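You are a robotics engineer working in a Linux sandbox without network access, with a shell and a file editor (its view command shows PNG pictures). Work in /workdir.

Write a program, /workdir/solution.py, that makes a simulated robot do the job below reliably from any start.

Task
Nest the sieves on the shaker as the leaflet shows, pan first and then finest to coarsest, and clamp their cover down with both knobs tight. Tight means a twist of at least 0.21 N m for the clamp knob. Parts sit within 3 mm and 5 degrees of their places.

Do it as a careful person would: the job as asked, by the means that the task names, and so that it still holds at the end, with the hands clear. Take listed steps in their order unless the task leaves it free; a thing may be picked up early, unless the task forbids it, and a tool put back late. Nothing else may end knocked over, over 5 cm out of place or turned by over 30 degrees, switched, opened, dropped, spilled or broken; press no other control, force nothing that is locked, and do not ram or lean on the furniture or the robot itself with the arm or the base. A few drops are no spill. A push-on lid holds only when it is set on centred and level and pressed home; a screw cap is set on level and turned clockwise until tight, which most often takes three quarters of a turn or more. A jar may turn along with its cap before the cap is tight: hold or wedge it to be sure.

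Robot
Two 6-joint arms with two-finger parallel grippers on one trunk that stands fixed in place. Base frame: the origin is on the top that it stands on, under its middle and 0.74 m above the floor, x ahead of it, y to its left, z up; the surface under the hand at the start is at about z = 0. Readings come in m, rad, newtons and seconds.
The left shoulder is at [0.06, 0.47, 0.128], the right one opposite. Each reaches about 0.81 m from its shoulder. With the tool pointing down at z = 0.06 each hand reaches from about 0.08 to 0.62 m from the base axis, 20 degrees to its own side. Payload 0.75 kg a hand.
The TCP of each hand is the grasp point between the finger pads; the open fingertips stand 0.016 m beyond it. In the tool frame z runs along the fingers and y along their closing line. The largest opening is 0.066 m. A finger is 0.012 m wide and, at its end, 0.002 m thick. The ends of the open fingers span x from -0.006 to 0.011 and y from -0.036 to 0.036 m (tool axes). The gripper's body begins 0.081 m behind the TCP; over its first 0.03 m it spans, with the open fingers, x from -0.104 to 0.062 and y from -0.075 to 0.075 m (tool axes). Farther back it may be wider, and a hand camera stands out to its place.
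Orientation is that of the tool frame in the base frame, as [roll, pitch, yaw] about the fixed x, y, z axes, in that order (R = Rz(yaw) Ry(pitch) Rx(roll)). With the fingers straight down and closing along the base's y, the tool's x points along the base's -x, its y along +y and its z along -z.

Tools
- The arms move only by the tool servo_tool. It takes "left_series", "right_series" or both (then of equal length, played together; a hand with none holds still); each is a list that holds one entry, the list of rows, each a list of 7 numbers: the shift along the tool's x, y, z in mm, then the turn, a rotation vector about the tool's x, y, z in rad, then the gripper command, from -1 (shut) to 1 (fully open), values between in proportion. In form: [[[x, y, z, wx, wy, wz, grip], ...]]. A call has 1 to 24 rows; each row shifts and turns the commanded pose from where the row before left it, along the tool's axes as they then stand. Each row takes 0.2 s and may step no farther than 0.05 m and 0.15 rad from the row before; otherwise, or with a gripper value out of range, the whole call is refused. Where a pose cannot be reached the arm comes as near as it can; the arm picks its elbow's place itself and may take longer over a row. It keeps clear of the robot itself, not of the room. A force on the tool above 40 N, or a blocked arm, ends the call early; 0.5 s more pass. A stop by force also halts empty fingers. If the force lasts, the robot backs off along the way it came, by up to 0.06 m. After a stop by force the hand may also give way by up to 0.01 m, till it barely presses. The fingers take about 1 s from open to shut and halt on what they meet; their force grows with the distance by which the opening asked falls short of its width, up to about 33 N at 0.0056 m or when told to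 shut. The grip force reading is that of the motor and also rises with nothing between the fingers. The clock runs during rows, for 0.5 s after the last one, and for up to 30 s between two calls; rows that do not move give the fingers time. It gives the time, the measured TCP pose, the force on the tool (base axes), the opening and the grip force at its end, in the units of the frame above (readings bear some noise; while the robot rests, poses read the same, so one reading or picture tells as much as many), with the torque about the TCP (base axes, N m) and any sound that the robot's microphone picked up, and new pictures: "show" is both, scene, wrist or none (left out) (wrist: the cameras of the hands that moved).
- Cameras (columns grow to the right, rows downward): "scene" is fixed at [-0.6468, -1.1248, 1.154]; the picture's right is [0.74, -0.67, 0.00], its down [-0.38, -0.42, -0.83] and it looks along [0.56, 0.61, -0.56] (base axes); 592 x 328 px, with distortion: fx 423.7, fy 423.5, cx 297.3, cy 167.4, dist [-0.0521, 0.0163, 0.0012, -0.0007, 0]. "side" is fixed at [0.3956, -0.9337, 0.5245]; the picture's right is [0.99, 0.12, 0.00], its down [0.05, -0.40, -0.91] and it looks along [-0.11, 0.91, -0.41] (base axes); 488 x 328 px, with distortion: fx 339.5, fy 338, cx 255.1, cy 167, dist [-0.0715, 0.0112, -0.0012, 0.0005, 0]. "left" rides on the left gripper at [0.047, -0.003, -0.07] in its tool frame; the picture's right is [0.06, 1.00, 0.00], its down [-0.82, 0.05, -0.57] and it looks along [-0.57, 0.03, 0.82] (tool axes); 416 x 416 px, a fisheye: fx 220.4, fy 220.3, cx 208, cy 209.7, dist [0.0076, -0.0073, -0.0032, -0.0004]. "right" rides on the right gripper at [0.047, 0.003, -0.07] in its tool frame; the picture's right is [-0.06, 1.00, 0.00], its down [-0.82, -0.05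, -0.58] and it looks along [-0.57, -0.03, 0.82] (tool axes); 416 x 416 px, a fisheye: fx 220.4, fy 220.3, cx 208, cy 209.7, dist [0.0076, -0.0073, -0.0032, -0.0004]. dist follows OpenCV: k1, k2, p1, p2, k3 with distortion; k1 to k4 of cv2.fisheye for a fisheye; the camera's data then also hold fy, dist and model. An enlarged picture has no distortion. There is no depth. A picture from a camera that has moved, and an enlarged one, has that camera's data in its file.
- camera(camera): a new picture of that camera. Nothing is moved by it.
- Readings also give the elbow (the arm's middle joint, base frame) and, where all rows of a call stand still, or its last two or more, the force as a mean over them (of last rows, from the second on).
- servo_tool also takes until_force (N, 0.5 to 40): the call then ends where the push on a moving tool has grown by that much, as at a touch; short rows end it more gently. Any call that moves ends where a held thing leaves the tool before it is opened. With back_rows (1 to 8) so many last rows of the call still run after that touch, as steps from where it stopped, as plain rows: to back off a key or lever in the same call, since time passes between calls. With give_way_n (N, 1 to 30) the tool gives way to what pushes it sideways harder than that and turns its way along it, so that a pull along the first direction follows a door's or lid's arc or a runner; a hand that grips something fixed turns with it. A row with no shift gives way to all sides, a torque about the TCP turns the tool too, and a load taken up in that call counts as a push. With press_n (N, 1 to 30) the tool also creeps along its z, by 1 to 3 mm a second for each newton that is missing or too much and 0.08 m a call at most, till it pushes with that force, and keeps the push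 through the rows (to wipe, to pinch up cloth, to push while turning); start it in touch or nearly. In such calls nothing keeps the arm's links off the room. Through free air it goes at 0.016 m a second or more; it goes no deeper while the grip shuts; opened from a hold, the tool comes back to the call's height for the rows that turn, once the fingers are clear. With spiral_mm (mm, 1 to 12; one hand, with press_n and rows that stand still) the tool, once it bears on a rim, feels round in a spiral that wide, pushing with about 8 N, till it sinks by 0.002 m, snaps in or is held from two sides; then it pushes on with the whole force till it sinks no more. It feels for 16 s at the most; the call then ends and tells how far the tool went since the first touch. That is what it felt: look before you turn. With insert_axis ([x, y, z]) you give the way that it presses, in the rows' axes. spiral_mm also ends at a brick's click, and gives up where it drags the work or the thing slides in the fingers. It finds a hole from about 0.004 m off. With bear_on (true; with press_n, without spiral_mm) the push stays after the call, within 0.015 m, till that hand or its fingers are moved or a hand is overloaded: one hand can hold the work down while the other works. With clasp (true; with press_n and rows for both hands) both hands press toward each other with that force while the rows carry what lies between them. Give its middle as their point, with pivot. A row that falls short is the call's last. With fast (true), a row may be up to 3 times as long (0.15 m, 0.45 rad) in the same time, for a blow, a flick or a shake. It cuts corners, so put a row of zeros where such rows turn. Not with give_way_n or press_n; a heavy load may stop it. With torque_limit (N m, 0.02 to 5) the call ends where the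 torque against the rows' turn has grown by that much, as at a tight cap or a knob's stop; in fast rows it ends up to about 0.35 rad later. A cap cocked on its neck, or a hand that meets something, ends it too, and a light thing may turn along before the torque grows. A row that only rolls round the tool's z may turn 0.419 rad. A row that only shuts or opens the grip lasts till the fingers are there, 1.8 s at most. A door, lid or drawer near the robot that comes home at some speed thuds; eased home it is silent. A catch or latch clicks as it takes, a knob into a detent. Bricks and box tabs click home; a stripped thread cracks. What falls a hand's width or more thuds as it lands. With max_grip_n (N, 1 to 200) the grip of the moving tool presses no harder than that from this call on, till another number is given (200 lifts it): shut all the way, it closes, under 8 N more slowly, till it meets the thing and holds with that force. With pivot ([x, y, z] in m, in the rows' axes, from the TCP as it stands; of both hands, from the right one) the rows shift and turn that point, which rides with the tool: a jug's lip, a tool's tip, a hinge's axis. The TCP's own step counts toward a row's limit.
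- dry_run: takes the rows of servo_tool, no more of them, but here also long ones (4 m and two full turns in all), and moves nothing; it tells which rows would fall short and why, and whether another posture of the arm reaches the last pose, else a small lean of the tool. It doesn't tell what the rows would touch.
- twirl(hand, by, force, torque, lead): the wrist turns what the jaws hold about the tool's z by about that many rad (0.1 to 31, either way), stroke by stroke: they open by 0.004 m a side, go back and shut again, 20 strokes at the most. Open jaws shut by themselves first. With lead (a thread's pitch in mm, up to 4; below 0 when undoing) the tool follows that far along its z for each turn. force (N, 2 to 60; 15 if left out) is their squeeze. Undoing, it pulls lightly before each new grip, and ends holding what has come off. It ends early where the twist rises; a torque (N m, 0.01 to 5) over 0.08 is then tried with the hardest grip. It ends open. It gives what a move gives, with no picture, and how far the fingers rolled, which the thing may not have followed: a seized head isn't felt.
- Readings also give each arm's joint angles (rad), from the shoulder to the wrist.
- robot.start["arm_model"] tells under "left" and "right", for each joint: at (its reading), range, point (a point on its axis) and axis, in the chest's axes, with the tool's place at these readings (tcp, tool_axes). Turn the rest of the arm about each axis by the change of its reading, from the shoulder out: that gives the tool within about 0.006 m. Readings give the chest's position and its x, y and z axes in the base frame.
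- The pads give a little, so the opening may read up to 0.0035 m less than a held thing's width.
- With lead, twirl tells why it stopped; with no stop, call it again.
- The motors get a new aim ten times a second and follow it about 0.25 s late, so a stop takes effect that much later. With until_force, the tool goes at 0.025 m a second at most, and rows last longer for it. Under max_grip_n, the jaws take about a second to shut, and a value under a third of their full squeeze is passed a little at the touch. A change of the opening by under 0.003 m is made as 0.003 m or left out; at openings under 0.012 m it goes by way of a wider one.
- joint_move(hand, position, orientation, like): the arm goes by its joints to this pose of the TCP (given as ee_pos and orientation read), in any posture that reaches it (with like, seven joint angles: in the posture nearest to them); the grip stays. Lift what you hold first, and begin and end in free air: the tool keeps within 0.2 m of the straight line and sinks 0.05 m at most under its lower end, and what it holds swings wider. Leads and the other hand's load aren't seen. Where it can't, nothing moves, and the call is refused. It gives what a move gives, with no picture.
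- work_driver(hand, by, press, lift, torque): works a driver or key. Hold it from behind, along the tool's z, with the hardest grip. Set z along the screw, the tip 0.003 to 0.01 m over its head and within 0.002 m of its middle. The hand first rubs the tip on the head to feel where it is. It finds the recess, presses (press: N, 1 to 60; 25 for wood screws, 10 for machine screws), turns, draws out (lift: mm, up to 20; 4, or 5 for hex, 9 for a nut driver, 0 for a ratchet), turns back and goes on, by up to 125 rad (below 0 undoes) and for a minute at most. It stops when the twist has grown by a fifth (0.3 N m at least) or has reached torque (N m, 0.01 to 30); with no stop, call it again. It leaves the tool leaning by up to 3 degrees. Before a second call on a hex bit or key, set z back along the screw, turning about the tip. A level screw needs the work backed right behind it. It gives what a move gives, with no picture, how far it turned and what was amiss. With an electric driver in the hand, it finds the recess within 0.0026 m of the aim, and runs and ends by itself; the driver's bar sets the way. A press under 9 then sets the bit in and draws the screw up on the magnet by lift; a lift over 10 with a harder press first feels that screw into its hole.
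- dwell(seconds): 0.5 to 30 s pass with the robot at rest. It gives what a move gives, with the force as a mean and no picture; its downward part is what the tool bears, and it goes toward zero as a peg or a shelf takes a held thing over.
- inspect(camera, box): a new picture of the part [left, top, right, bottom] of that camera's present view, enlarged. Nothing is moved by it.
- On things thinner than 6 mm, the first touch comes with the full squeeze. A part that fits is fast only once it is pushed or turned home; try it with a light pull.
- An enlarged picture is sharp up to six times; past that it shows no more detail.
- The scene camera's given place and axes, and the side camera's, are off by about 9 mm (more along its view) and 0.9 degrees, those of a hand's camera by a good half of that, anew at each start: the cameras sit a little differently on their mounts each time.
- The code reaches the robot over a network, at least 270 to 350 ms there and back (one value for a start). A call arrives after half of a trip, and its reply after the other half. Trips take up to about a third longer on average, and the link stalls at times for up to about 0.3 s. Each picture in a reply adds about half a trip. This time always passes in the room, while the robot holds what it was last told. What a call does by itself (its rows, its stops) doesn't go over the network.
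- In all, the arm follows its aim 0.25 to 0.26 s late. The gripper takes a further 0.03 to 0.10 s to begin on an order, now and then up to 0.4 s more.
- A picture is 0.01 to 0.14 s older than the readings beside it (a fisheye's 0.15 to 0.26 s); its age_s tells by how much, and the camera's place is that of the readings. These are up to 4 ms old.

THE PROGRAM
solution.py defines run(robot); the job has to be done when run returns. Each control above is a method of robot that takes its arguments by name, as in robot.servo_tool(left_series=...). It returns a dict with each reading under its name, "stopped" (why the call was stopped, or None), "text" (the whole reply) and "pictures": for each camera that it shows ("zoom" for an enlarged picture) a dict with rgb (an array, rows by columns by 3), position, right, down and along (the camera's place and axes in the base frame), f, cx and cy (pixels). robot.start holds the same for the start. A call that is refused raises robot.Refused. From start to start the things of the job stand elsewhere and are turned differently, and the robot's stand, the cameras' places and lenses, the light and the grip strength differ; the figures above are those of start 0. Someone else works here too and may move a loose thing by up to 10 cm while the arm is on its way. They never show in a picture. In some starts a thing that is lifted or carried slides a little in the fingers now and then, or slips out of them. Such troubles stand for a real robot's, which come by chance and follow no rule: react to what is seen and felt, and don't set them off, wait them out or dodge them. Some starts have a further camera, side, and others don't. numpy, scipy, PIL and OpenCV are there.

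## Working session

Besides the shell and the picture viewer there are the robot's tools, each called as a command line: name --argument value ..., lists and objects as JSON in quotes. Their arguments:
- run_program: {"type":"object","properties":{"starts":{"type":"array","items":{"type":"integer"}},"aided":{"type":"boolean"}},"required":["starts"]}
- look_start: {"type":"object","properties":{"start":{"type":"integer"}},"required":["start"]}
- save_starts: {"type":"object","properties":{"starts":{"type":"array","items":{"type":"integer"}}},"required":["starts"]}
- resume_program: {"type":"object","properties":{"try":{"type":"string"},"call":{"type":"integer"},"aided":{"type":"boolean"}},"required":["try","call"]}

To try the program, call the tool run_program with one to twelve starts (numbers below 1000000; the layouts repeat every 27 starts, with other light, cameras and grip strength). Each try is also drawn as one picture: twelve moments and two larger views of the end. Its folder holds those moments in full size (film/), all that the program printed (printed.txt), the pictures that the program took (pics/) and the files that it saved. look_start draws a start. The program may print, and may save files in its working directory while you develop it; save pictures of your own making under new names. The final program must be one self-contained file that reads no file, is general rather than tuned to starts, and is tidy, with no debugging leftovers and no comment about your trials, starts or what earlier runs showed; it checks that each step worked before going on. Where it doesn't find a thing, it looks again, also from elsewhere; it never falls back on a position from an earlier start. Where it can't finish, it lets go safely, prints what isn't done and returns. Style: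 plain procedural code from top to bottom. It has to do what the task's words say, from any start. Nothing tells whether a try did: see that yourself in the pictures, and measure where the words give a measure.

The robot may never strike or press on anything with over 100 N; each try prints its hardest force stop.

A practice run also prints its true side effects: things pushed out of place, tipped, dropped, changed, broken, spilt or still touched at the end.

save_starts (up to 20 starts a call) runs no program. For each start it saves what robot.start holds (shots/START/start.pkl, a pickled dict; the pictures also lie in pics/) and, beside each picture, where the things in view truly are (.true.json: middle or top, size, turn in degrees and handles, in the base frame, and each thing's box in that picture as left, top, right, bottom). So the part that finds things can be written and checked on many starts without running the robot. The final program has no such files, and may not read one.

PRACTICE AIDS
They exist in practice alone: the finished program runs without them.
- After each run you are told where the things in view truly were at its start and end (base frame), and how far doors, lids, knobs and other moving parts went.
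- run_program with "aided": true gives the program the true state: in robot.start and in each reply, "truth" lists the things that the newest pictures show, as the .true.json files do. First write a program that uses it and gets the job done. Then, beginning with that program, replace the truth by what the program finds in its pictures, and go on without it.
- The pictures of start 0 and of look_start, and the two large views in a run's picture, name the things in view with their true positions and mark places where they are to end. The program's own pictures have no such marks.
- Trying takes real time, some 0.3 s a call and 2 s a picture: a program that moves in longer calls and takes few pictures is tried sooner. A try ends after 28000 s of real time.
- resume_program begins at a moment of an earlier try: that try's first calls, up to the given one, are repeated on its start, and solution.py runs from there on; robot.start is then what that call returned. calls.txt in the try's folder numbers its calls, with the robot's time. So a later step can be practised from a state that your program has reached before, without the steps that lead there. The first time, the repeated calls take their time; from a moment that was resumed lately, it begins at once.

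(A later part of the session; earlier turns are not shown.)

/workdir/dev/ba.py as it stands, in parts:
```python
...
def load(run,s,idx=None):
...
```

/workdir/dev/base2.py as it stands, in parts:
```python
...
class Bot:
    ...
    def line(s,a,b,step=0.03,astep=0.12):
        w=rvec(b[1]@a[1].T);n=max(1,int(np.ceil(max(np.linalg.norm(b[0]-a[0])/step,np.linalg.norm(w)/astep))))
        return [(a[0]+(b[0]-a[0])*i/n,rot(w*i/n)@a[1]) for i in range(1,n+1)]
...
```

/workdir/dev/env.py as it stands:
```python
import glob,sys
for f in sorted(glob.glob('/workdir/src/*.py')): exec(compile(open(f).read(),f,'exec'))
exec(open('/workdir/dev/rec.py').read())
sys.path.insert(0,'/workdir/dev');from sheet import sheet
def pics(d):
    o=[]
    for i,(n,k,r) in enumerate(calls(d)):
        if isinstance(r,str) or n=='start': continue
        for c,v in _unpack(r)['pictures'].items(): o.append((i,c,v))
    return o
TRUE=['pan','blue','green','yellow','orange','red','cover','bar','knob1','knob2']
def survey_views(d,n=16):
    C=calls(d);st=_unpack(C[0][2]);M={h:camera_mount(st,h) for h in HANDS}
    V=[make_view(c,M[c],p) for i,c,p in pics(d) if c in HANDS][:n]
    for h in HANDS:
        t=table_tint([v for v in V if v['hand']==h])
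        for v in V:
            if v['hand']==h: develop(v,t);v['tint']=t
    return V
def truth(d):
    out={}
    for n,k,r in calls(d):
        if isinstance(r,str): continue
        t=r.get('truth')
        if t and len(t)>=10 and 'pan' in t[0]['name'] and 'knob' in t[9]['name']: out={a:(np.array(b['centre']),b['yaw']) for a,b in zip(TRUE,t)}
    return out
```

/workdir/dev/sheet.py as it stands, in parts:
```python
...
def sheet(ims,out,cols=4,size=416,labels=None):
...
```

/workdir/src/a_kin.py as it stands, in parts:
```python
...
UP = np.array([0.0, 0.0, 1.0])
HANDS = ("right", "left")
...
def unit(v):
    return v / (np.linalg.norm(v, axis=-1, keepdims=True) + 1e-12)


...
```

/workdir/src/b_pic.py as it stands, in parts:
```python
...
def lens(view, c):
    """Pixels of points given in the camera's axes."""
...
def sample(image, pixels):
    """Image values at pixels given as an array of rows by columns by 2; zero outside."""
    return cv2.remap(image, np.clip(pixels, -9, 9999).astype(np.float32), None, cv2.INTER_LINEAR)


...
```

View /workdir/v/a.png

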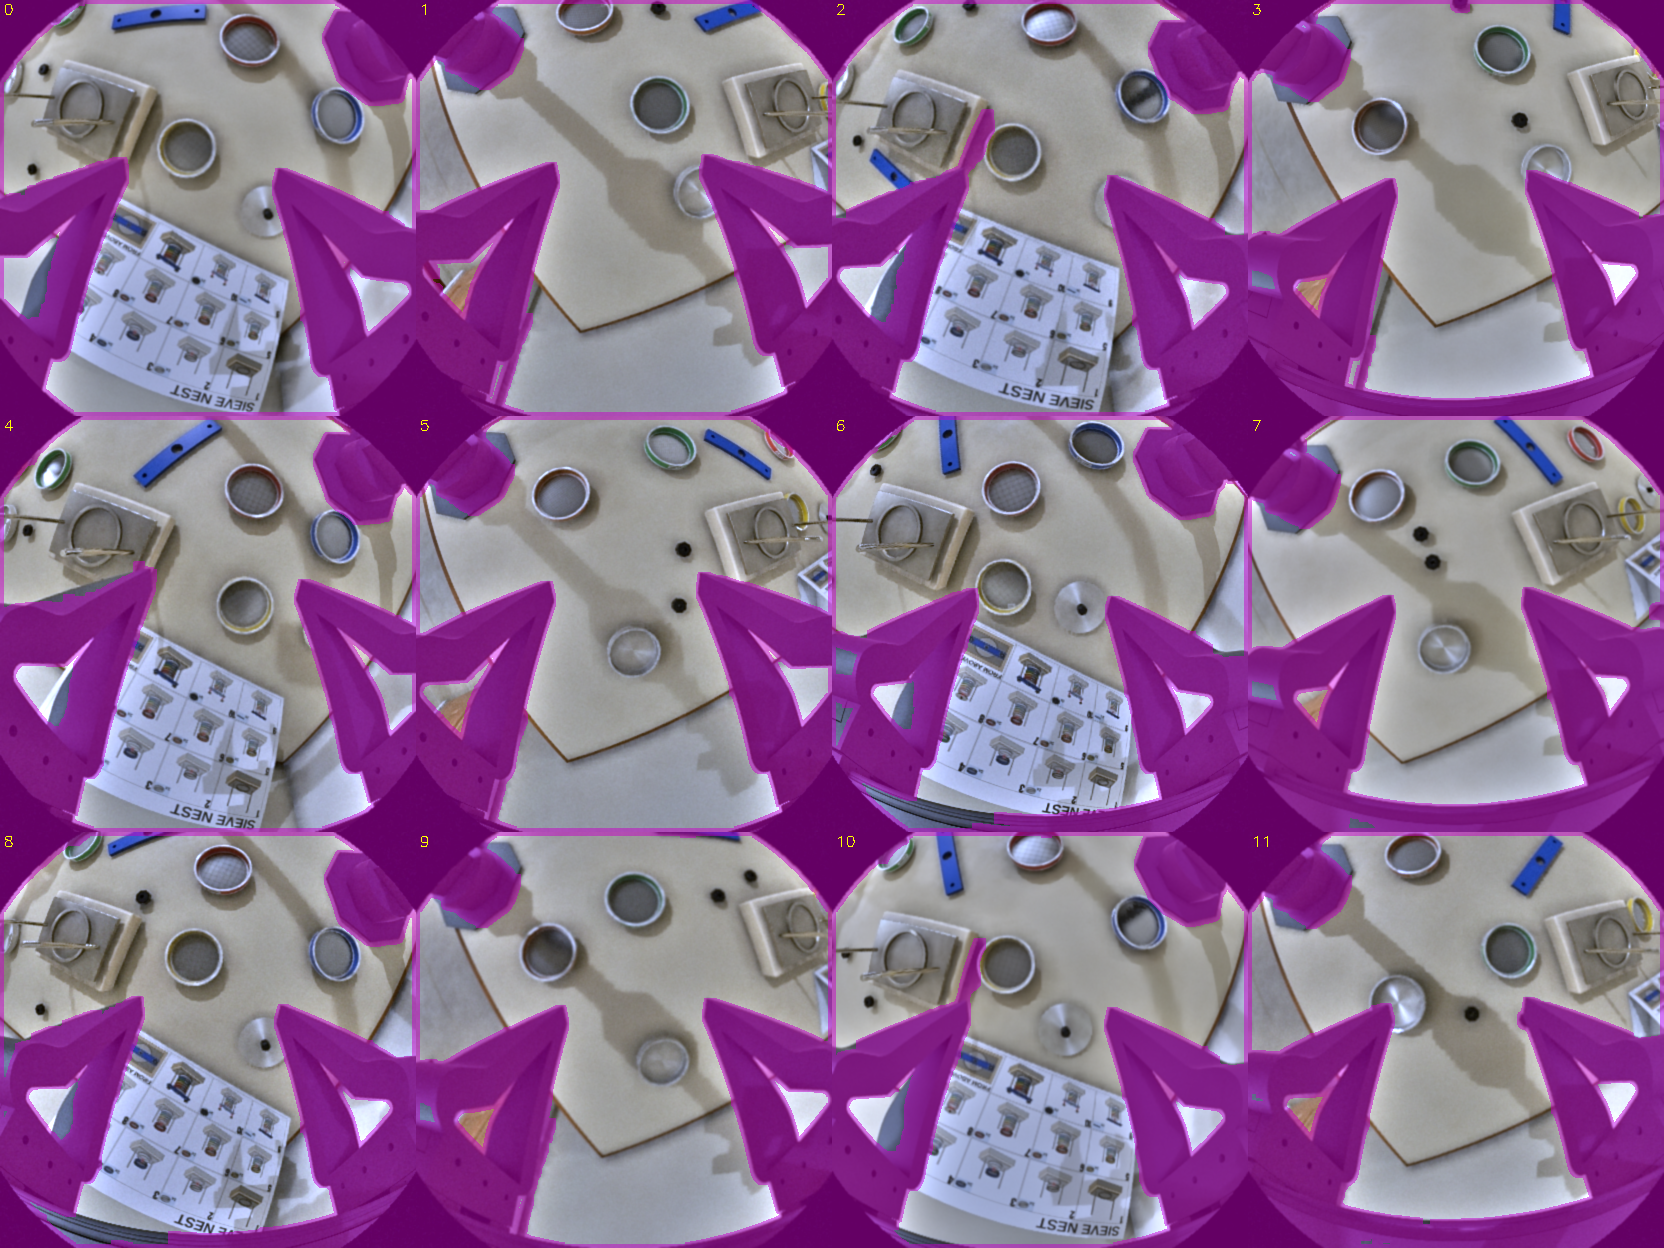

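```bash
cd /workdir && cat > src/c_find.py <<'E'
# ---------------------------------------------------------------- finding things

SIEVES = ("blue", "green", "yellow", "orange", "red")
CELL = 0.003
GRID = np.stack(np.meshgrid(np.arange(-0.12, 0.78, CELL), np.arange(-0.63, 0.69, CELL), [0.0], indexing="ij"),
                -1)[:, :, 0].astype(np.float32)
KERNEL_X, KERNEL_Y = np.mgrid[-40:41, -40:41] * CELL
KERNEL_R = np.hypot(KERNEL_X, KERNEL_Y)


def overhead(view, errors, z):
    """A view mapped onto the level plane at height z, and how well it shows each cell."""
    place, axes = eye(view, errors)
    ray = GRID + (z * UP - place).astype(np.float32)
    pixels = lens(view, ray @ axes.astype(np.float32))
    far = np.linalg.norm(ray, axis=2)
    good = np.clip((0.75 - far) / 0.15, 0, 1) * np.clip((-ray[..., 2] / far - 0.3) / 0.15, 0, 1)
    return sample(view["F"], pixels), sample(view["open"], pixels) * good


def hue_match(F, name):
    a, b = HUE[name]
    return np.clip((F[..., 1] * a + F[..., 2] * b - 2 * np.abs(F[..., 1] * b - F[..., 2] * a) - 0.08) / 0.25, 0, 1)


def edge_directions(F):
    """Edge directions as unit vectors of the doubled angle, shortened where the edge is faint."""
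    gx, gy = cv2.Sobel(F, -1, 0, 1) / 8, cv2.Sobel(F, -1, 1, 0) / 8
    return np.dstack([(gx * gx - gy * gy).sum(2), 2 * (gx * gy).sum(2)]) / ((gx * gx + gy * gy).sum(2) + 4e-4)[..., None]


def blend(layers, channel):
    total = sum(np.atleast_3d(channel(F)) * weight[..., None] for F, weight in layers)
    return np.squeeze(total / (sum(weight for _, weight in layers) + 0.2)[..., None]).astype(np.float32)


def mean_over(image, region, weights=1.0):
    return cv2.filter2D(image, -1, (region * weights / region.sum()).astype(np.float32), borderType=cv2.BORDER_CONSTANT)


def band(inner, outer):
    return (KERNEL_R >= inner) & (KERNEL_R < outer)


def circle_match(layers, radius):
    directions, a = blend(layers, edge_directions), 2 * np.arctan2(KERNEL_Y, KERNEL_X)
    ring = band(radius - 0.004, radius + 0.004)
    return mean_over(directions[..., 0], ring, np.cos(a)) + mean_over(directions[..., 1], ring, np.sin(a))


def darkness(F):
    return np.clip((0.5 - F[..., 0] - np.hypot(F[..., 1], F[..., 2]) / 2) / 0.2, 0, 1)


def chart(layers, kind):
    """For each cell, how much the layers look as if a thing of this kind stood there."""
    if kind in SIEVES:
        image = blend(layers, lambda F: hue_match(F, kind))
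        halves = [mean_over(image, band(0.042, 0.056) & half) for half in
                  (KERNEL_X > 0, KERNEL_X < 0, KERNEL_Y > 0, KERNEL_Y < 0)]
        return (np.mean(halves, 0) + np.min(halves, 0)) / 2 - mean_over(image, band(0, 0.03) | band(0.068, 0.078))
    if kind == "bar":
        image, best = blend(layers, lambda F: hue_match(F, kind)), 0
        for a in np.arange(0, np.pi, np.pi / 16):
            along = np.abs(KERNEL_X * np.cos(a) + KERNEL_Y * np.sin(a))
            across = np.abs(KERNEL_Y * np.cos(a) - KERNEL_X * np.sin(a))
            inside = (along < 0.096) & (across < 0.018)
            around = (along < 0.118) & (across < 0.04) & ~inside
            best = np.maximum(best, mean_over(image, inside | around, np.where(inside, 2.7, -1.3)))
        return best
    if kind == "knob":
        image = blend(layers, darkness)
        return mean_over(image, band(0, 0.015)) - mean_over(image, band(0.023, 0.035))
    if kind == "shaker":
        return circle_match(layers, 0.0505)
    knob = np.clip(mean_over(blend(layers, darkness), band(0, 0.01)) / 0.4, 0, 1)
    return circle_match(layers, 0.0495) * (knob if kind == "cover" else 1 - knob)


CHART_HEIGHT = {"bar": 0.008, "cover": 0.008, "knob": 0.014, "pan": 0.029, "shaker": 0.071}


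def peaks(score, count, apart=0.02):
    """The highest cells of a chart, best first, with their values."""
    found, score = [], score.copy()
    for _ in range(count):
        cell = np.unravel_index(score.argmax(), score.shape)
        found.append((GRID[cell].astype(float), score[cell]))
        score[np.linalg.norm(GRID - GRID[cell], axis=2) < apart] = -1
    return found


ERROR_SPREAD = np.array([0.05] * 6 + [0.006] * 3 + [0.009] * 3)


def rough_errors(views):
    """First estimate of both arms' errors, from the middles of the coloured things in single views."""
    names, marks = SIEVES + ("bar",), []
    for view in views:
        layers = [overhead(view, np.zeros(12), 0.018)]
        place, axes = eye(view, np.zeros(12))
        for k, name in enumerate(names):
            spot, value = peaks(chart(layers, name), 1)[0]
            if value > (0.5 if name == "bar" else 0.12):
                marks.append((view, k, spot, lens(view, (spot + 0.018 * UP - place) @ axes)))
    spots = [np.median([m[2][:2] for m in marks if m[1] == k] or [(0, 0)], 0) for k in range(len(names))]

    def misfit(x):
        out = [x[:24] / np.tile(ERROR_SPREAD, 2) * 0.5]
        for view, k, _, pixel in marks:
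            place, axes = eye(view, x[:24].reshape(2, 12)[HANDS.index(view["hand"])])
            point = np.append(x[24:].reshape(-1, 2)[k], 0.008 if names[k] == "bar" else 0.018)
            out.append((lens(view, (point - place) @ axes) - pixel) / 3)
        return np.concatenate(out)

    x = np.concatenate([np.zeros(24), *spots])
    for loss in ("soft_l1", "cauchy"):
        x = least_squares(misfit, x, loss=loss, x_scale=0.02, max_nfev=25).x
    DEBUG.update(marks=marks, res=misfit(x)[24:].reshape(-1, 2) * 3, spots=dict(zip(names, x[24:].reshape(-1, 2))))
    return dict(zip(HANDS, x[:24].reshape(2, 12)))


DEBUG = {}
E
cat > dev/t22.py <<'E'
exec(open('dev/env.py').read())
out={}
for s in eval(sys.argv[1]):
    d=f'runs/012_start{s}';V=survey_views(d);tr=truth(d);t=time.time()
    E=rough_errors(V);r=np.linalg.norm(DEBUG['res'],axis=1);out[s]=E
    print(s,'t',round(time.time()-t,1),'marks',[sum(m[0]['hand']==h for m in DEBUG['marks']) for h in HANDS],'res',np.percentile(r,[50,80,100]).round(1),'n>6',(r>6).sum(),'mount',V[0]['mount'][0]*1e3)
    print('   ',{k:tuple(((v-tr[k][0][:2])*1e3).round().tolist()) for k,v in DEBUG['spots'].items()})
pickle.dump(out,open('v/rough.pkl','wb'))
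E
python dev/t22.py 'range(12)'
```

```text
0 t 5.6 marks [3, 4] res [0.7 0.9 1. ] n>6 0 mount [ 46.7884   1.9893 -70.1825]
    {'blue': (708.0, -1923.0), 'green': (32.0, -859.0), 'yellow': (-6.0, -2.0), 'orange': (-2309.0, 74.0), 'red': (-5.0, -3.0), 'bar': (-179.0, 1071.0)}
1 t 6.0 marks [5, 5] res [0.2 0.5 1. ] n>6 0 mount [ 47.0269   3.7998 -70.6236]
    {'blue': (367.0, -2993.0), 'green': (2377.0, -635.0), 'yellow': (5.0, -6.0), 'orange': (3.0, 1.0), 'red': (2.0, -2.0), 'bar': (129.0, 746.0)}
2 t 5.9 marks [5, 5] res [0.4 0.6 0.7] n>6 0 mount [ 48.1665   2.3716 -70.0781]
    {'blue': (-661.0, 370.0), 'green': (1030.0, -252.0), 'yellow': (7.0, -3.0), 'orange': (-284.0, 1263.0), 'red': (1.0, 5.0), 'bar': (-2042.0, 441.0)}
3 t 6.2 marks [6, 4] res [0.4 0.8 1.2] n>6 0 mount [ 47.0239   3.6179 -70.2057]
    {'blue': (495.0, -4465.0), 'green': (3066.0, -1178.0), 'yellow': (3.0, 19.0), 'orange': (5618.0, -335.0), 'red': (9.0, 14.0), 'bar': (-5913.0, -3376.0)}
4 t 5.5 marks [5, 4] res [0.2 0.5 1.2] n>6 0 mount [ 48.2517   3.4269 -70.4447]
    {'blue': (534.0, 2354.0), 'green': (3239.0, 1977.0), 'yellow': (-8.0, 17.0), 'orange': (1.0, 9.0), 'red': (-3.0, 14.0), 'bar': (116.0, 3091.0)}
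5 t 5.7 marks [6, 5] res [0.3 0.4 0.6] n>6 0 mount [ 48.0338   2.7725 -70.3805]
    {'blue': (77.0, -188.0), 'green': (-1587.0, -52.0), 'yellow': (8.0, -4.0), 'orange': (436.0, -559.0), 'red': (4.0, 4.0), 'bar': (1132.0, 1605.0)}
6 t 5.9 marks [7, 5] res [0.8 1.1 1.4] n>6 0 mount [ 48.5122   3.2008 -70.7843]
    {'blue': (-1737.0, -270.0), 'green': (-180.0, -3668.0), 'yellow': (-7.0, -6.0), 'orange': (395.0, -694.0), 'red': (-8.0, -0.0), 'bar': (-14.0, -427.0)}
7 t 6.0 marks [11, 5] res [0.5 0.6 0.9] n>6 0 mount [ 47.4783   3.708  -70.1856]
    {'blue': (-442.0, 1306.0), 'green': (1026.0, 1947.0), 'yellow': (-3.0, 5.0), 'orange': (1065.0, 1654.0), 'red': (-3.0, 5.0), 'bar': (-922.0, -1025.0)}
8 t 5.8 marks [7, 4] res [0.2 0.2 0.3] n>6 0 mount [ 46.9998   1.6767 -70.6603]
    {'blue': (-1280.0, -754.0), 'green': (-161.0, 59.0), 'yellow': (17.0, -8.0), 'orange': (-760.0, 218.0), 'red': (12.0, -0.0), 'bar': (489.0, 102.0)}
9 t 5.5 marks [3, 4] res [0.3 0.7 1.2] n>6 0 mount [ 46.4285   2.9957 -70.5952]
    {'blue': (-1745.0, 1572.0), 'green': (-88.0, 2860.0), 'yellow': (10.0, 8.0), 'orange': (1282.0, 1496.0), 'red': (15.0, 8.0), 'bar': (11.0, 1460.0)}
10 t 5.7 marks [6, 5] res [0.3 0.4 0.9] n>6 0 mount [ 47.2315   3.8383 -70.5018]
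    {'blue': (-490.0, -373.0), 'green': (288.0, -1266.0), 'yellow': (1.0, 1.0), 'orange': (1150.0, 1875.0), 'red': (3.0, -1.0), 'bar': (-366.0, -1343.0)}
11 t 5.8 marks [6, 4] res [0.6 0.7 0.8] n>6 0 mount [ 48.1331   3.1136 -70.3763]
    {'blue': (683.0, -722.0), 'green': (-3454.0, -1331.0), 'yellow': (2.0, -12.0), 'orange': (-1.0, 4.0), 'red': (0.0, -6.0), 'bar': (330.0, 2805.0)}
```

```bash
cd /workdir && cat > dev/t23.py <<'E'
exec(open('dev/env.py').read())
im=np.zeros((700,700,3),np.uint8)+30
col=dict(blue=(60,100,255),green=(0,255,0),yellow=(255,255,0),orange=(255,140,0),red=(255,0,0),bar=(0,255,255),pan=(255,255,255))
A={k:[] for k in col}
for s in range(12):
    d=f'runs/012_start{s}';V=survey_views(d);tr=truth(d)
    for v in V:
        F,w=overhead(v,np.zeros(12),0.018)
        for k in col:
            m=(np.linalg.norm(GRID[...,:2]-tr[k][0][:2],axis=2)<0.07)&(w>0.9)
            if m.sum()<1500: continue
            c=F[m][:,1:];n=np.linalg.norm(c,axis=1);c=c[np.argsort(-n)[30:130]];c=np.median(c,0);A[k].append(c)
            cv2.circle(im,(int(350+c[0]*330),int(350-c[1]*330)),2,col[k],-1)
cv2.line(im,(0,350),(700,350),(99,99,99));cv2.line(im,(350,0),(350,700),(99,99,99))
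for k in A: c=np.array(A[k]);print(k,len(c),unit(np.median(c,0)),np.percentile(np.linalg.norm(c,axis=1),[10,50,90]))
cv2.imwrite('v/a.png',im[...,::-1])
E
python dev/t23.py
```

```text
blue 34 [-0.2583  0.9661] [0.2521 0.3248 0.4533]
green 89 [-0.9622 -0.2723] [0.151  0.2186 0.414 ]
yellow 63 [ 0.2023 -0.9793] [0.1256 0.3452 0.5328]
orange 45 [-0.1041  0.9946] [0.1416 0.1804 0.2968]
red 72 [0.8187 0.5742] [0.1567 0.2069 0.3836]
bar 114 [-0.3134  0.9496] [0.6499 0.6882 0.7488]
pan 48 [-0.2947  0.9556] [0.0829 0.1244 0.1517]
```

View /workdir/v/a.png

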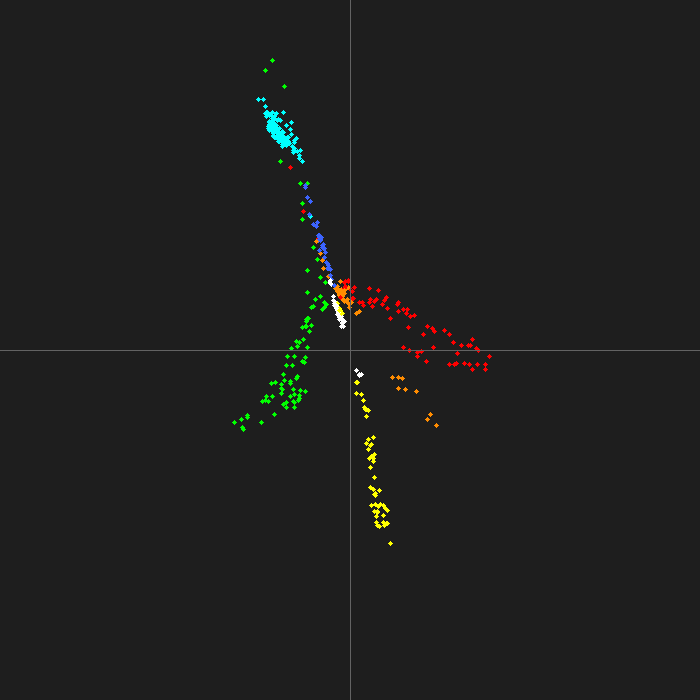

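```bash
cd /workdir && python - <<'E'
import re
s=open('src/b_pic.py').read()
s=re.sub(r'HUE = \{.*?\}\n','''# Direction of each colour in the plane (red - green, blue - green), and the least saturation that counts.
HUE = {"blue": (-0.32, 0.95, 0.24), "green": (-0.92, -0.39, 0.04), "yellow": (0.2, -0.98, 0.12),
       "orange": (0.82, -0.57, 0.04), "red": (0.98, 0.17, 0.05), "bar": (-0.32, 0.95, 0.4)}
''',s,flags=re.S)
open('src/b_pic.py','w').write(s)
s=open('src/c_find.py').read()
s=s.replace('''    a, b = HUE[name]
    return np.clip((F[..., 1] * a + F[..., 2] * b - 2 * np.abs(F[..., 1] * b - F[..., 2] * a) - 0.08) / 0.25, 0, 1)''','''    a, b, floor = HUE[name]
    toward, aside = F[..., 1] * a + F[..., 2] * b, np.abs(F[..., 1] * b - F[..., 2] * a)
    return np.clip(((toward - aside) / (F[..., 0] + 0.2) - floor) / 0.15, 0, 1)''')
open('src/c_find.py','w').write(s)
E
cat > dev/t24.py <<'E'
exec(open('dev/env.py').read())
col=dict(blue=(60,100,255),green=(0,255,0),yellow=(255,255,0),orange=(255,140,0),red=(255,0,0))
ims=[]
for s,i in ((0,1),(1,7),(6,4),(9,6),(2,9),(3,11),(10,14),(11,15)):
    v=survey_views(f'runs/012_start{s}')[i]
    im=sum(hue_match(v['F'],k)[...,None]*np.array(c) for k,c in col.items())*v['open'][...,None]
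    ims+=[v['rgb'],np.clip(im,0,255).astype(np.uint8)]
sheet(ims,'v/a.png',4,380)
E
python dev/t24.py; python dev/t22.py 'range(12)'
```

```text
0 t 7.4 marks [23, 25] res [  1.    2.1 285.7] n>6 4 mount [ 46.7884   1.9893 -70.1825]
    {'blue': (5.0, 2.0), 'green': (10.0, 3.0), 'yellow': (8.0, 3.0), 'orange': (-24.0, 648.0), 'red': (5.0, 0.0), 'bar': (7.0, 0.0)}
1 t 8.1 marks [23, 28] res [  1.1   2.2 248.7] n>6 7 mount [ 47.0269   3.7998 -70.6236]
    {'blue': (5.0, -0.0), 'green': (-4.0, -5.0), 'yellow': (4.0, -5.0), 'orange': (1.0, 6.0), 'red': (5.0, -1.0), 'bar': (-1.0, 1.0)}
2 t 7.8 marks [22, 26] res [  1.    2.8 236.3] n>6 9 mount [ 48.1665   2.3716 -70.0781]
    {'blue': (-5.0, 18.0), 'green': (-7.0, -1.0), 'yellow': (-6.0, -3.0), 'orange': (-4.0, -0.0), 'red': (-7.0, -2.0), 'bar': (-6.0, -3.0)}
3 t 8.1 marks [27, 26] res [  0.8   2.6 291.9] n>6 9 mount [ 47.0239   3.6179 -70.2057]
    {'blue': (6.0, 0.0), 'green': (0.0, -2.0), 'yellow': (4.0, 0.0), 'orange': (4.0, -3.0), 'red': (4.0, 1.0), 'bar': (2.0, 1.0)}
4 t 10.7 marks [26, 23] res [  1.2  16.3 343.7] n>6 11 mount [ 48.2517   3.4269 -70.4447]
    {'blue': (-8.0, -1.0), 'green': (-0.0, 2.0), 'yellow': (-6.0, 1.0), 'orange': (-3.0, 618.0), 'red': (-5.0, 0.0), 'bar': (-1.0, 1.0)}
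5 t 7.9 marks [28, 33] res [  1.1   2.4 349.2] n>6 7 mount [ 48.0338   2.7725 -70.3805]
    {'blue': (2.0, 3.0), 'green': (-1.0, 3.0), 'yellow': (2.0, -3.0), 'orange': (-3.0, 4.0), 'red': (2.0, 3.0), 'bar': (-2.0, -1.0)}
6 t 6.8 marks [24, 28] res [  1.3   2.8 273. ] n>6 4 mount [ 48.5122   3.2008 -70.7843]
    {'blue': (-4.0, 3.0), 'green': (-11.0, 5.0), 'yellow': (-11.0, 4.0), 'orange': (82.0, 584.0), 'red': (-10.0, 4.0), 'bar': (-11.0, 2.0)}
7 t 6.7 marks [31, 30] res [  1.    1.7 238. ] n>6 5 mount [ 47.4783   3.708  -70.1856]
    {'blue': (-6.0, 2.0), 'green': (-1.0, 1.0), 'yellow': (-7.0, 5.0), 'orange': (41.0, 504.0), 'red': (-5.0, 3.0), 'bar': (-3.0, 3.0)}
8 t 6.8 marks [27, 30] res [  0.8   1.8 276.7] n>6 9 mount [ 46.9998   1.6767 -70.6603]
    {'blue': (5.0, -3.0), 'green': (-3.0, -2.0), 'yellow': (3.0, -4.0), 'orange': (-36.0, 551.0), 'red': (-0.0, 0.0), 'bar': (-3.0, 2.0)}
9 t 6.0 marks [18, 21] res [  0.8   1.6 350.2] n>6 3 mount [ 46.4285   2.9957 -70.5952]
    {'blue': (2.0, -1.0), 'green': (-0.0, -1.0), 'yellow': (2.0, 1.0), 'orange': (-56.0, 685.0), 'red': (2.0, -1.0), 'bar': (2.0, 0.0)}
10 t 6.6 marks [27, 23] res [  0.9   1.8 262.8] n>6 8 mount [ 47.2315   3.8383 -70.5018]
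    {'blue': (-1.0, 3.0), 'green': (-5.0, 0.0), 'yellow': (-4.0, 3.0), 'orange': (-2.0, 3.0), 'red': (-3.0, 2.0), 'bar': (-4.0, 1.0)}
11 t 7.1 marks [25, 22] res [  0.8   1.4 237. ] n>6 5 mount [ 48.1331   3.1136 -70.3763]
    {'blue': (-0.0, 3.0), 'green': (-4.0, -5.0), 'yellow': (1.0, 1.0), 'orange': (1.0, 0.0), 'red': (1.0, 3.0), 'bar': (-2.0, -1.0)}
```

View /workdir/v/a.png

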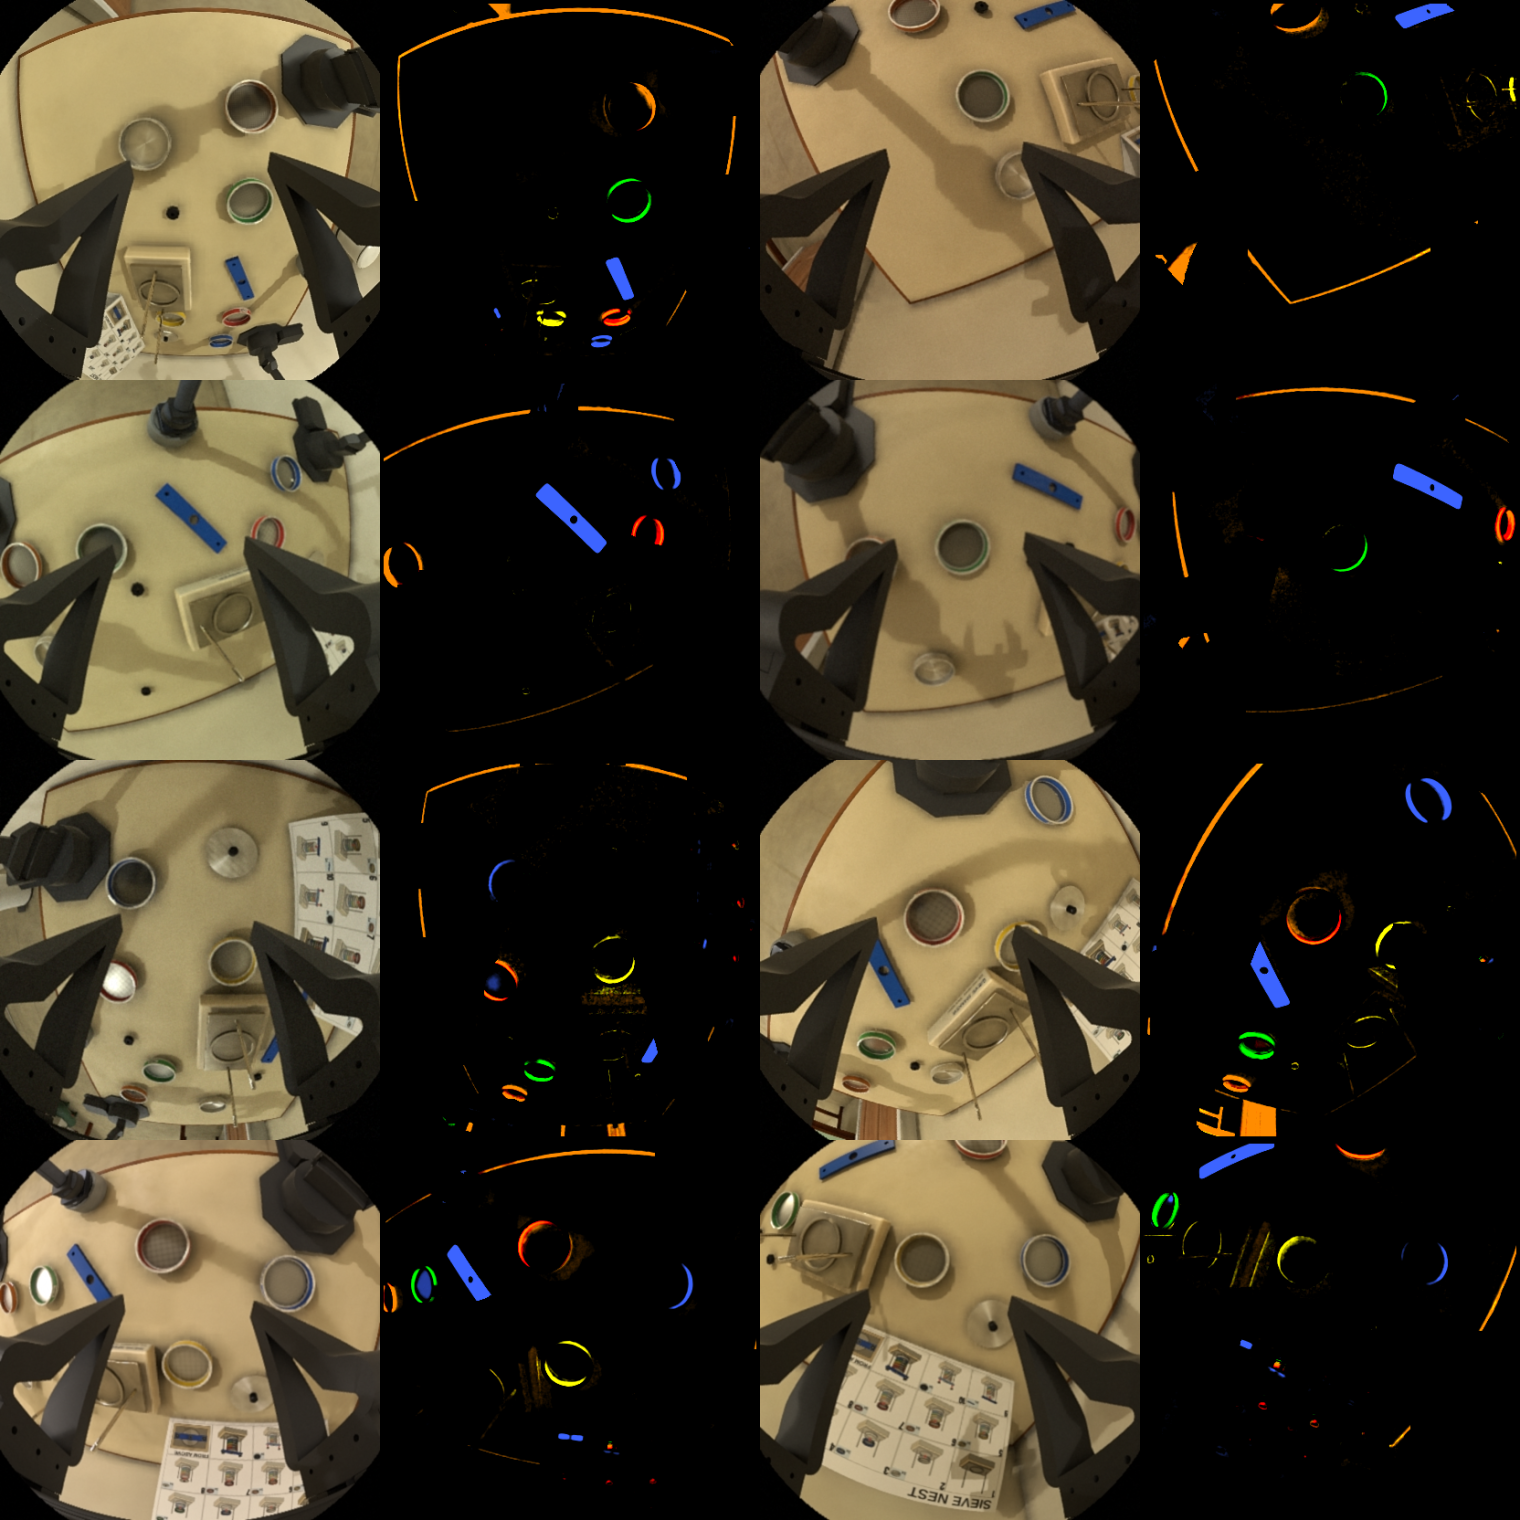

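```bash
cd /workdir && python - <<'E'
s=open('src/c_find.py').read()
s=s.replace('''        image = blend(layers, lambda F: hue_match(F, kind))
        halves''','''        image = blend(layers, lambda F: hue_match(F, kind) - 1.5 * (kind == "orange") * hue_match(F, "red"))
        halves''')
open('src/c_find.py','w').write(s)
s=open('src/b_pic.py').read()
s=s.replace('"orange": (0.82, -0.57, 0.04), "red": (0.98, 0.17, 0.05)','"orange": (0.78, -0.62, 0.05), "red": (0.96, 0.26, 0.04)')
open('src/b_pic.py','w').write(s)
E
python dev/t22.py 'range(12)'
```

```text
0 t 8.2 marks [25, 24] res [  1.2   2.2 293.6] n>6 3 mount [ 46.7884   1.9893 -70.1825]
    {'blue': (5.0, 2.0), 'green': (12.0, 2.0), 'yellow': (10.0, 3.0), 'orange': (-14.0, 683.0), 'red': (5.0, -0.0), 'bar': (9.0, -0.0)}
1 t 8.4 marks [23, 27] res [  1.1   2.  248.5] n>6 5 mount [ 47.0269   3.7998 -70.6236]
    {'blue': (5.0, -1.0), 'green': (-4.0, -5.0), 'yellow': (4.0, -6.0), 'orange': (1.0, 5.0), 'red': (4.0, -2.0), 'bar': (-1.0, 1.0)}
2 t 9.8 marks [24, 26] res [  1.1   4.5 235.8] n>6 10 mount [ 48.1665   2.3716 -70.0781]
    {'blue': (-4.0, 20.0), 'green': (-6.0, 0.0), 'yellow': (-5.0, -1.0), 'orange': (15.0, 443.0), 'red': (-7.0, -0.0), 'bar': (-5.0, -2.0)}
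3 t 10.1 marks [27, 26] res [  0.8   2.1 281.7] n>6 9 mount [ 47.0239   3.6179 -70.2057]
    {'blue': (6.0, -1.0), 'green': (-1.0, -2.0), 'yellow': (3.0, -0.0), 'orange': (3.0, -5.0), 'red': (3.0, 1.0), 'bar': (1.0, 1.0)}
4 t 9.0 marks [28, 22] res [  1.    4.3 353.6] n>6 9 mount [ 48.2517   3.4269 -70.4447]
    {'blue': (-9.0, 0.0), 'green': (-2.0, 3.0), 'yellow': (-8.0, 1.0), 'orange': (-77.0, 649.0), 'red': (-6.0, 0.0), 'bar': (-2.0, 2.0)}
5 t 9.2 marks [28, 33] res [  1.    2.6 285.7] n>6 10 mount [ 48.0338   2.7725 -70.3805]
    {'blue': (2.0, 2.0), 'green': (-2.0, 2.0), 'yellow': (1.0, -5.0), 'orange': (-7.0, 625.0), 'red': (1.0, 2.0), 'bar': (-3.0, -2.0)}
6 t 8.4 marks [28, 28] res [  1.7   2.8 254.9] n>6 5 mount [ 48.5122   3.2008 -70.7843]
    {'blue': (-4.0, 3.0), 'green': (-12.0, 8.0), 'yellow': (-13.0, 5.0), 'orange': (76.0, 612.0), 'red': (-11.0, 5.0), 'bar': (-12.0, 4.0)}
7 t 8.8 marks [31, 29] res [  1.2   2.2 230.6] n>6 6 mount [ 47.4783   3.708  -70.1856]
    {'blue': (-5.0, 2.0), 'green': (-1.0, 2.0), 'yellow': (-8.0, 5.0), 'orange': (43.0, 532.0), 'red': (-5.0, 3.0), 'bar': (-3.0, 3.0)}
8 t 8.6 marks [28, 28] res [  0.9   5.5 272.5] n>6 11 mount [ 46.9998   1.6767 -70.6603]
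    {'blue': (6.0, -4.0), 'green': (-4.0, -3.0), 'yellow': (3.0, -5.0), 'orange': (-37.0, 517.0), 'red': (-0.0, -1.0), 'bar': (-4.0, 1.0)}
9 t 7.7 marks [19, 19] res [  1.1   2.1 349.3] n>6 5 mount [ 46.4285   2.9957 -70.5952]
    {'blue': (2.0, -1.0), 'green': (-2.0, -1.0), 'yellow': (2.0, -1.0), 'orange': (-75.0, 664.0), 'red': (1.0, -2.0), 'bar': (0.0, -0.0)}
10 t 8.1 marks [26, 23] res [  0.9   1.8 253.4] n>6 7 mount [ 47.2315   3.8383 -70.5018]
    {'blue': (-1.0, 3.0), 'green': (-6.0, -0.0), 'yellow': (-4.0, 3.0), 'orange': (-2.0, 3.0), 'red': (-3.0, 2.0), 'bar': (-4.0, 0.0)}
11 t 9.4 marks [27, 21] res [  0.9   2.2 218.3] n>6 9 mount [ 48.1331   3.1136 -70.3763]
    {'blue': (-0.0, 5.0), 'green': (-6.0, -3.0), 'yellow': (-2.0, 1.0), 'orange': (-27.0, 448.0), 'red': (-1.0, 1.0), 'bar': (-4.0, 0.0)}
```

```bash
cd /workdir && cat > dev/t23.py <<'E'
exec(open('dev/env.py').read())
E=pickle.load(open('v/rough.pkl','rb'))
im=np.zeros((700,700,3),np.uint8)+30
col=dict(orange=(255,200,0),red=(255,0,0))
A={k:[] for k in col}
for s in range(12):
    d=f'runs/012_start{s}';V=survey_views(d);tr=truth(d)
    for v in V:
        F,w=overhead(v,E[s][v['hand']],0.018)
        for k in col:
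            m=(np.linalg.norm(GRID[...,:2]-tr[k][0][:2],axis=2)<0.065)&(w>0.5)
            if m.sum()<1200: continue
            c=F[m][:,1:]/(F[m][:,:1]+0.2);c=c[np.argsort(-c[:,0])[:60]];A[k].append(c.mean(0))
            for u in c[::6]: cv2.circle(im,(int(50+u[0]*600),int(350-u[1]*600)),1,col[k],-1)
cv2.line(im,(0,350),(700,350),(99,99,99));cv2.line(im,(50,0),(50,700),(99,99,99))
for k in A: c=np.array(A[k]);print(k,len(c),np.percentile(np.degrees(np.arctan2(c[:,1],c[:,0])),[0,10,50,90,100]),np.percentile(np.linalg.norm(c,axis=1),[10,50,90]))
cv2.imwrite('v/a.png',im[...,::-1])
E
python dev/t23.py
```

```text
orange 58 [-41.7229 -39.3576 -34.3999 -26.4108   1.5728] [0.1548 0.3569 0.5478]
red 92 [-13.1229  -9.9453  -2.6588   4.4249  18.5983] [0.2316 0.5591 0.7644]
```

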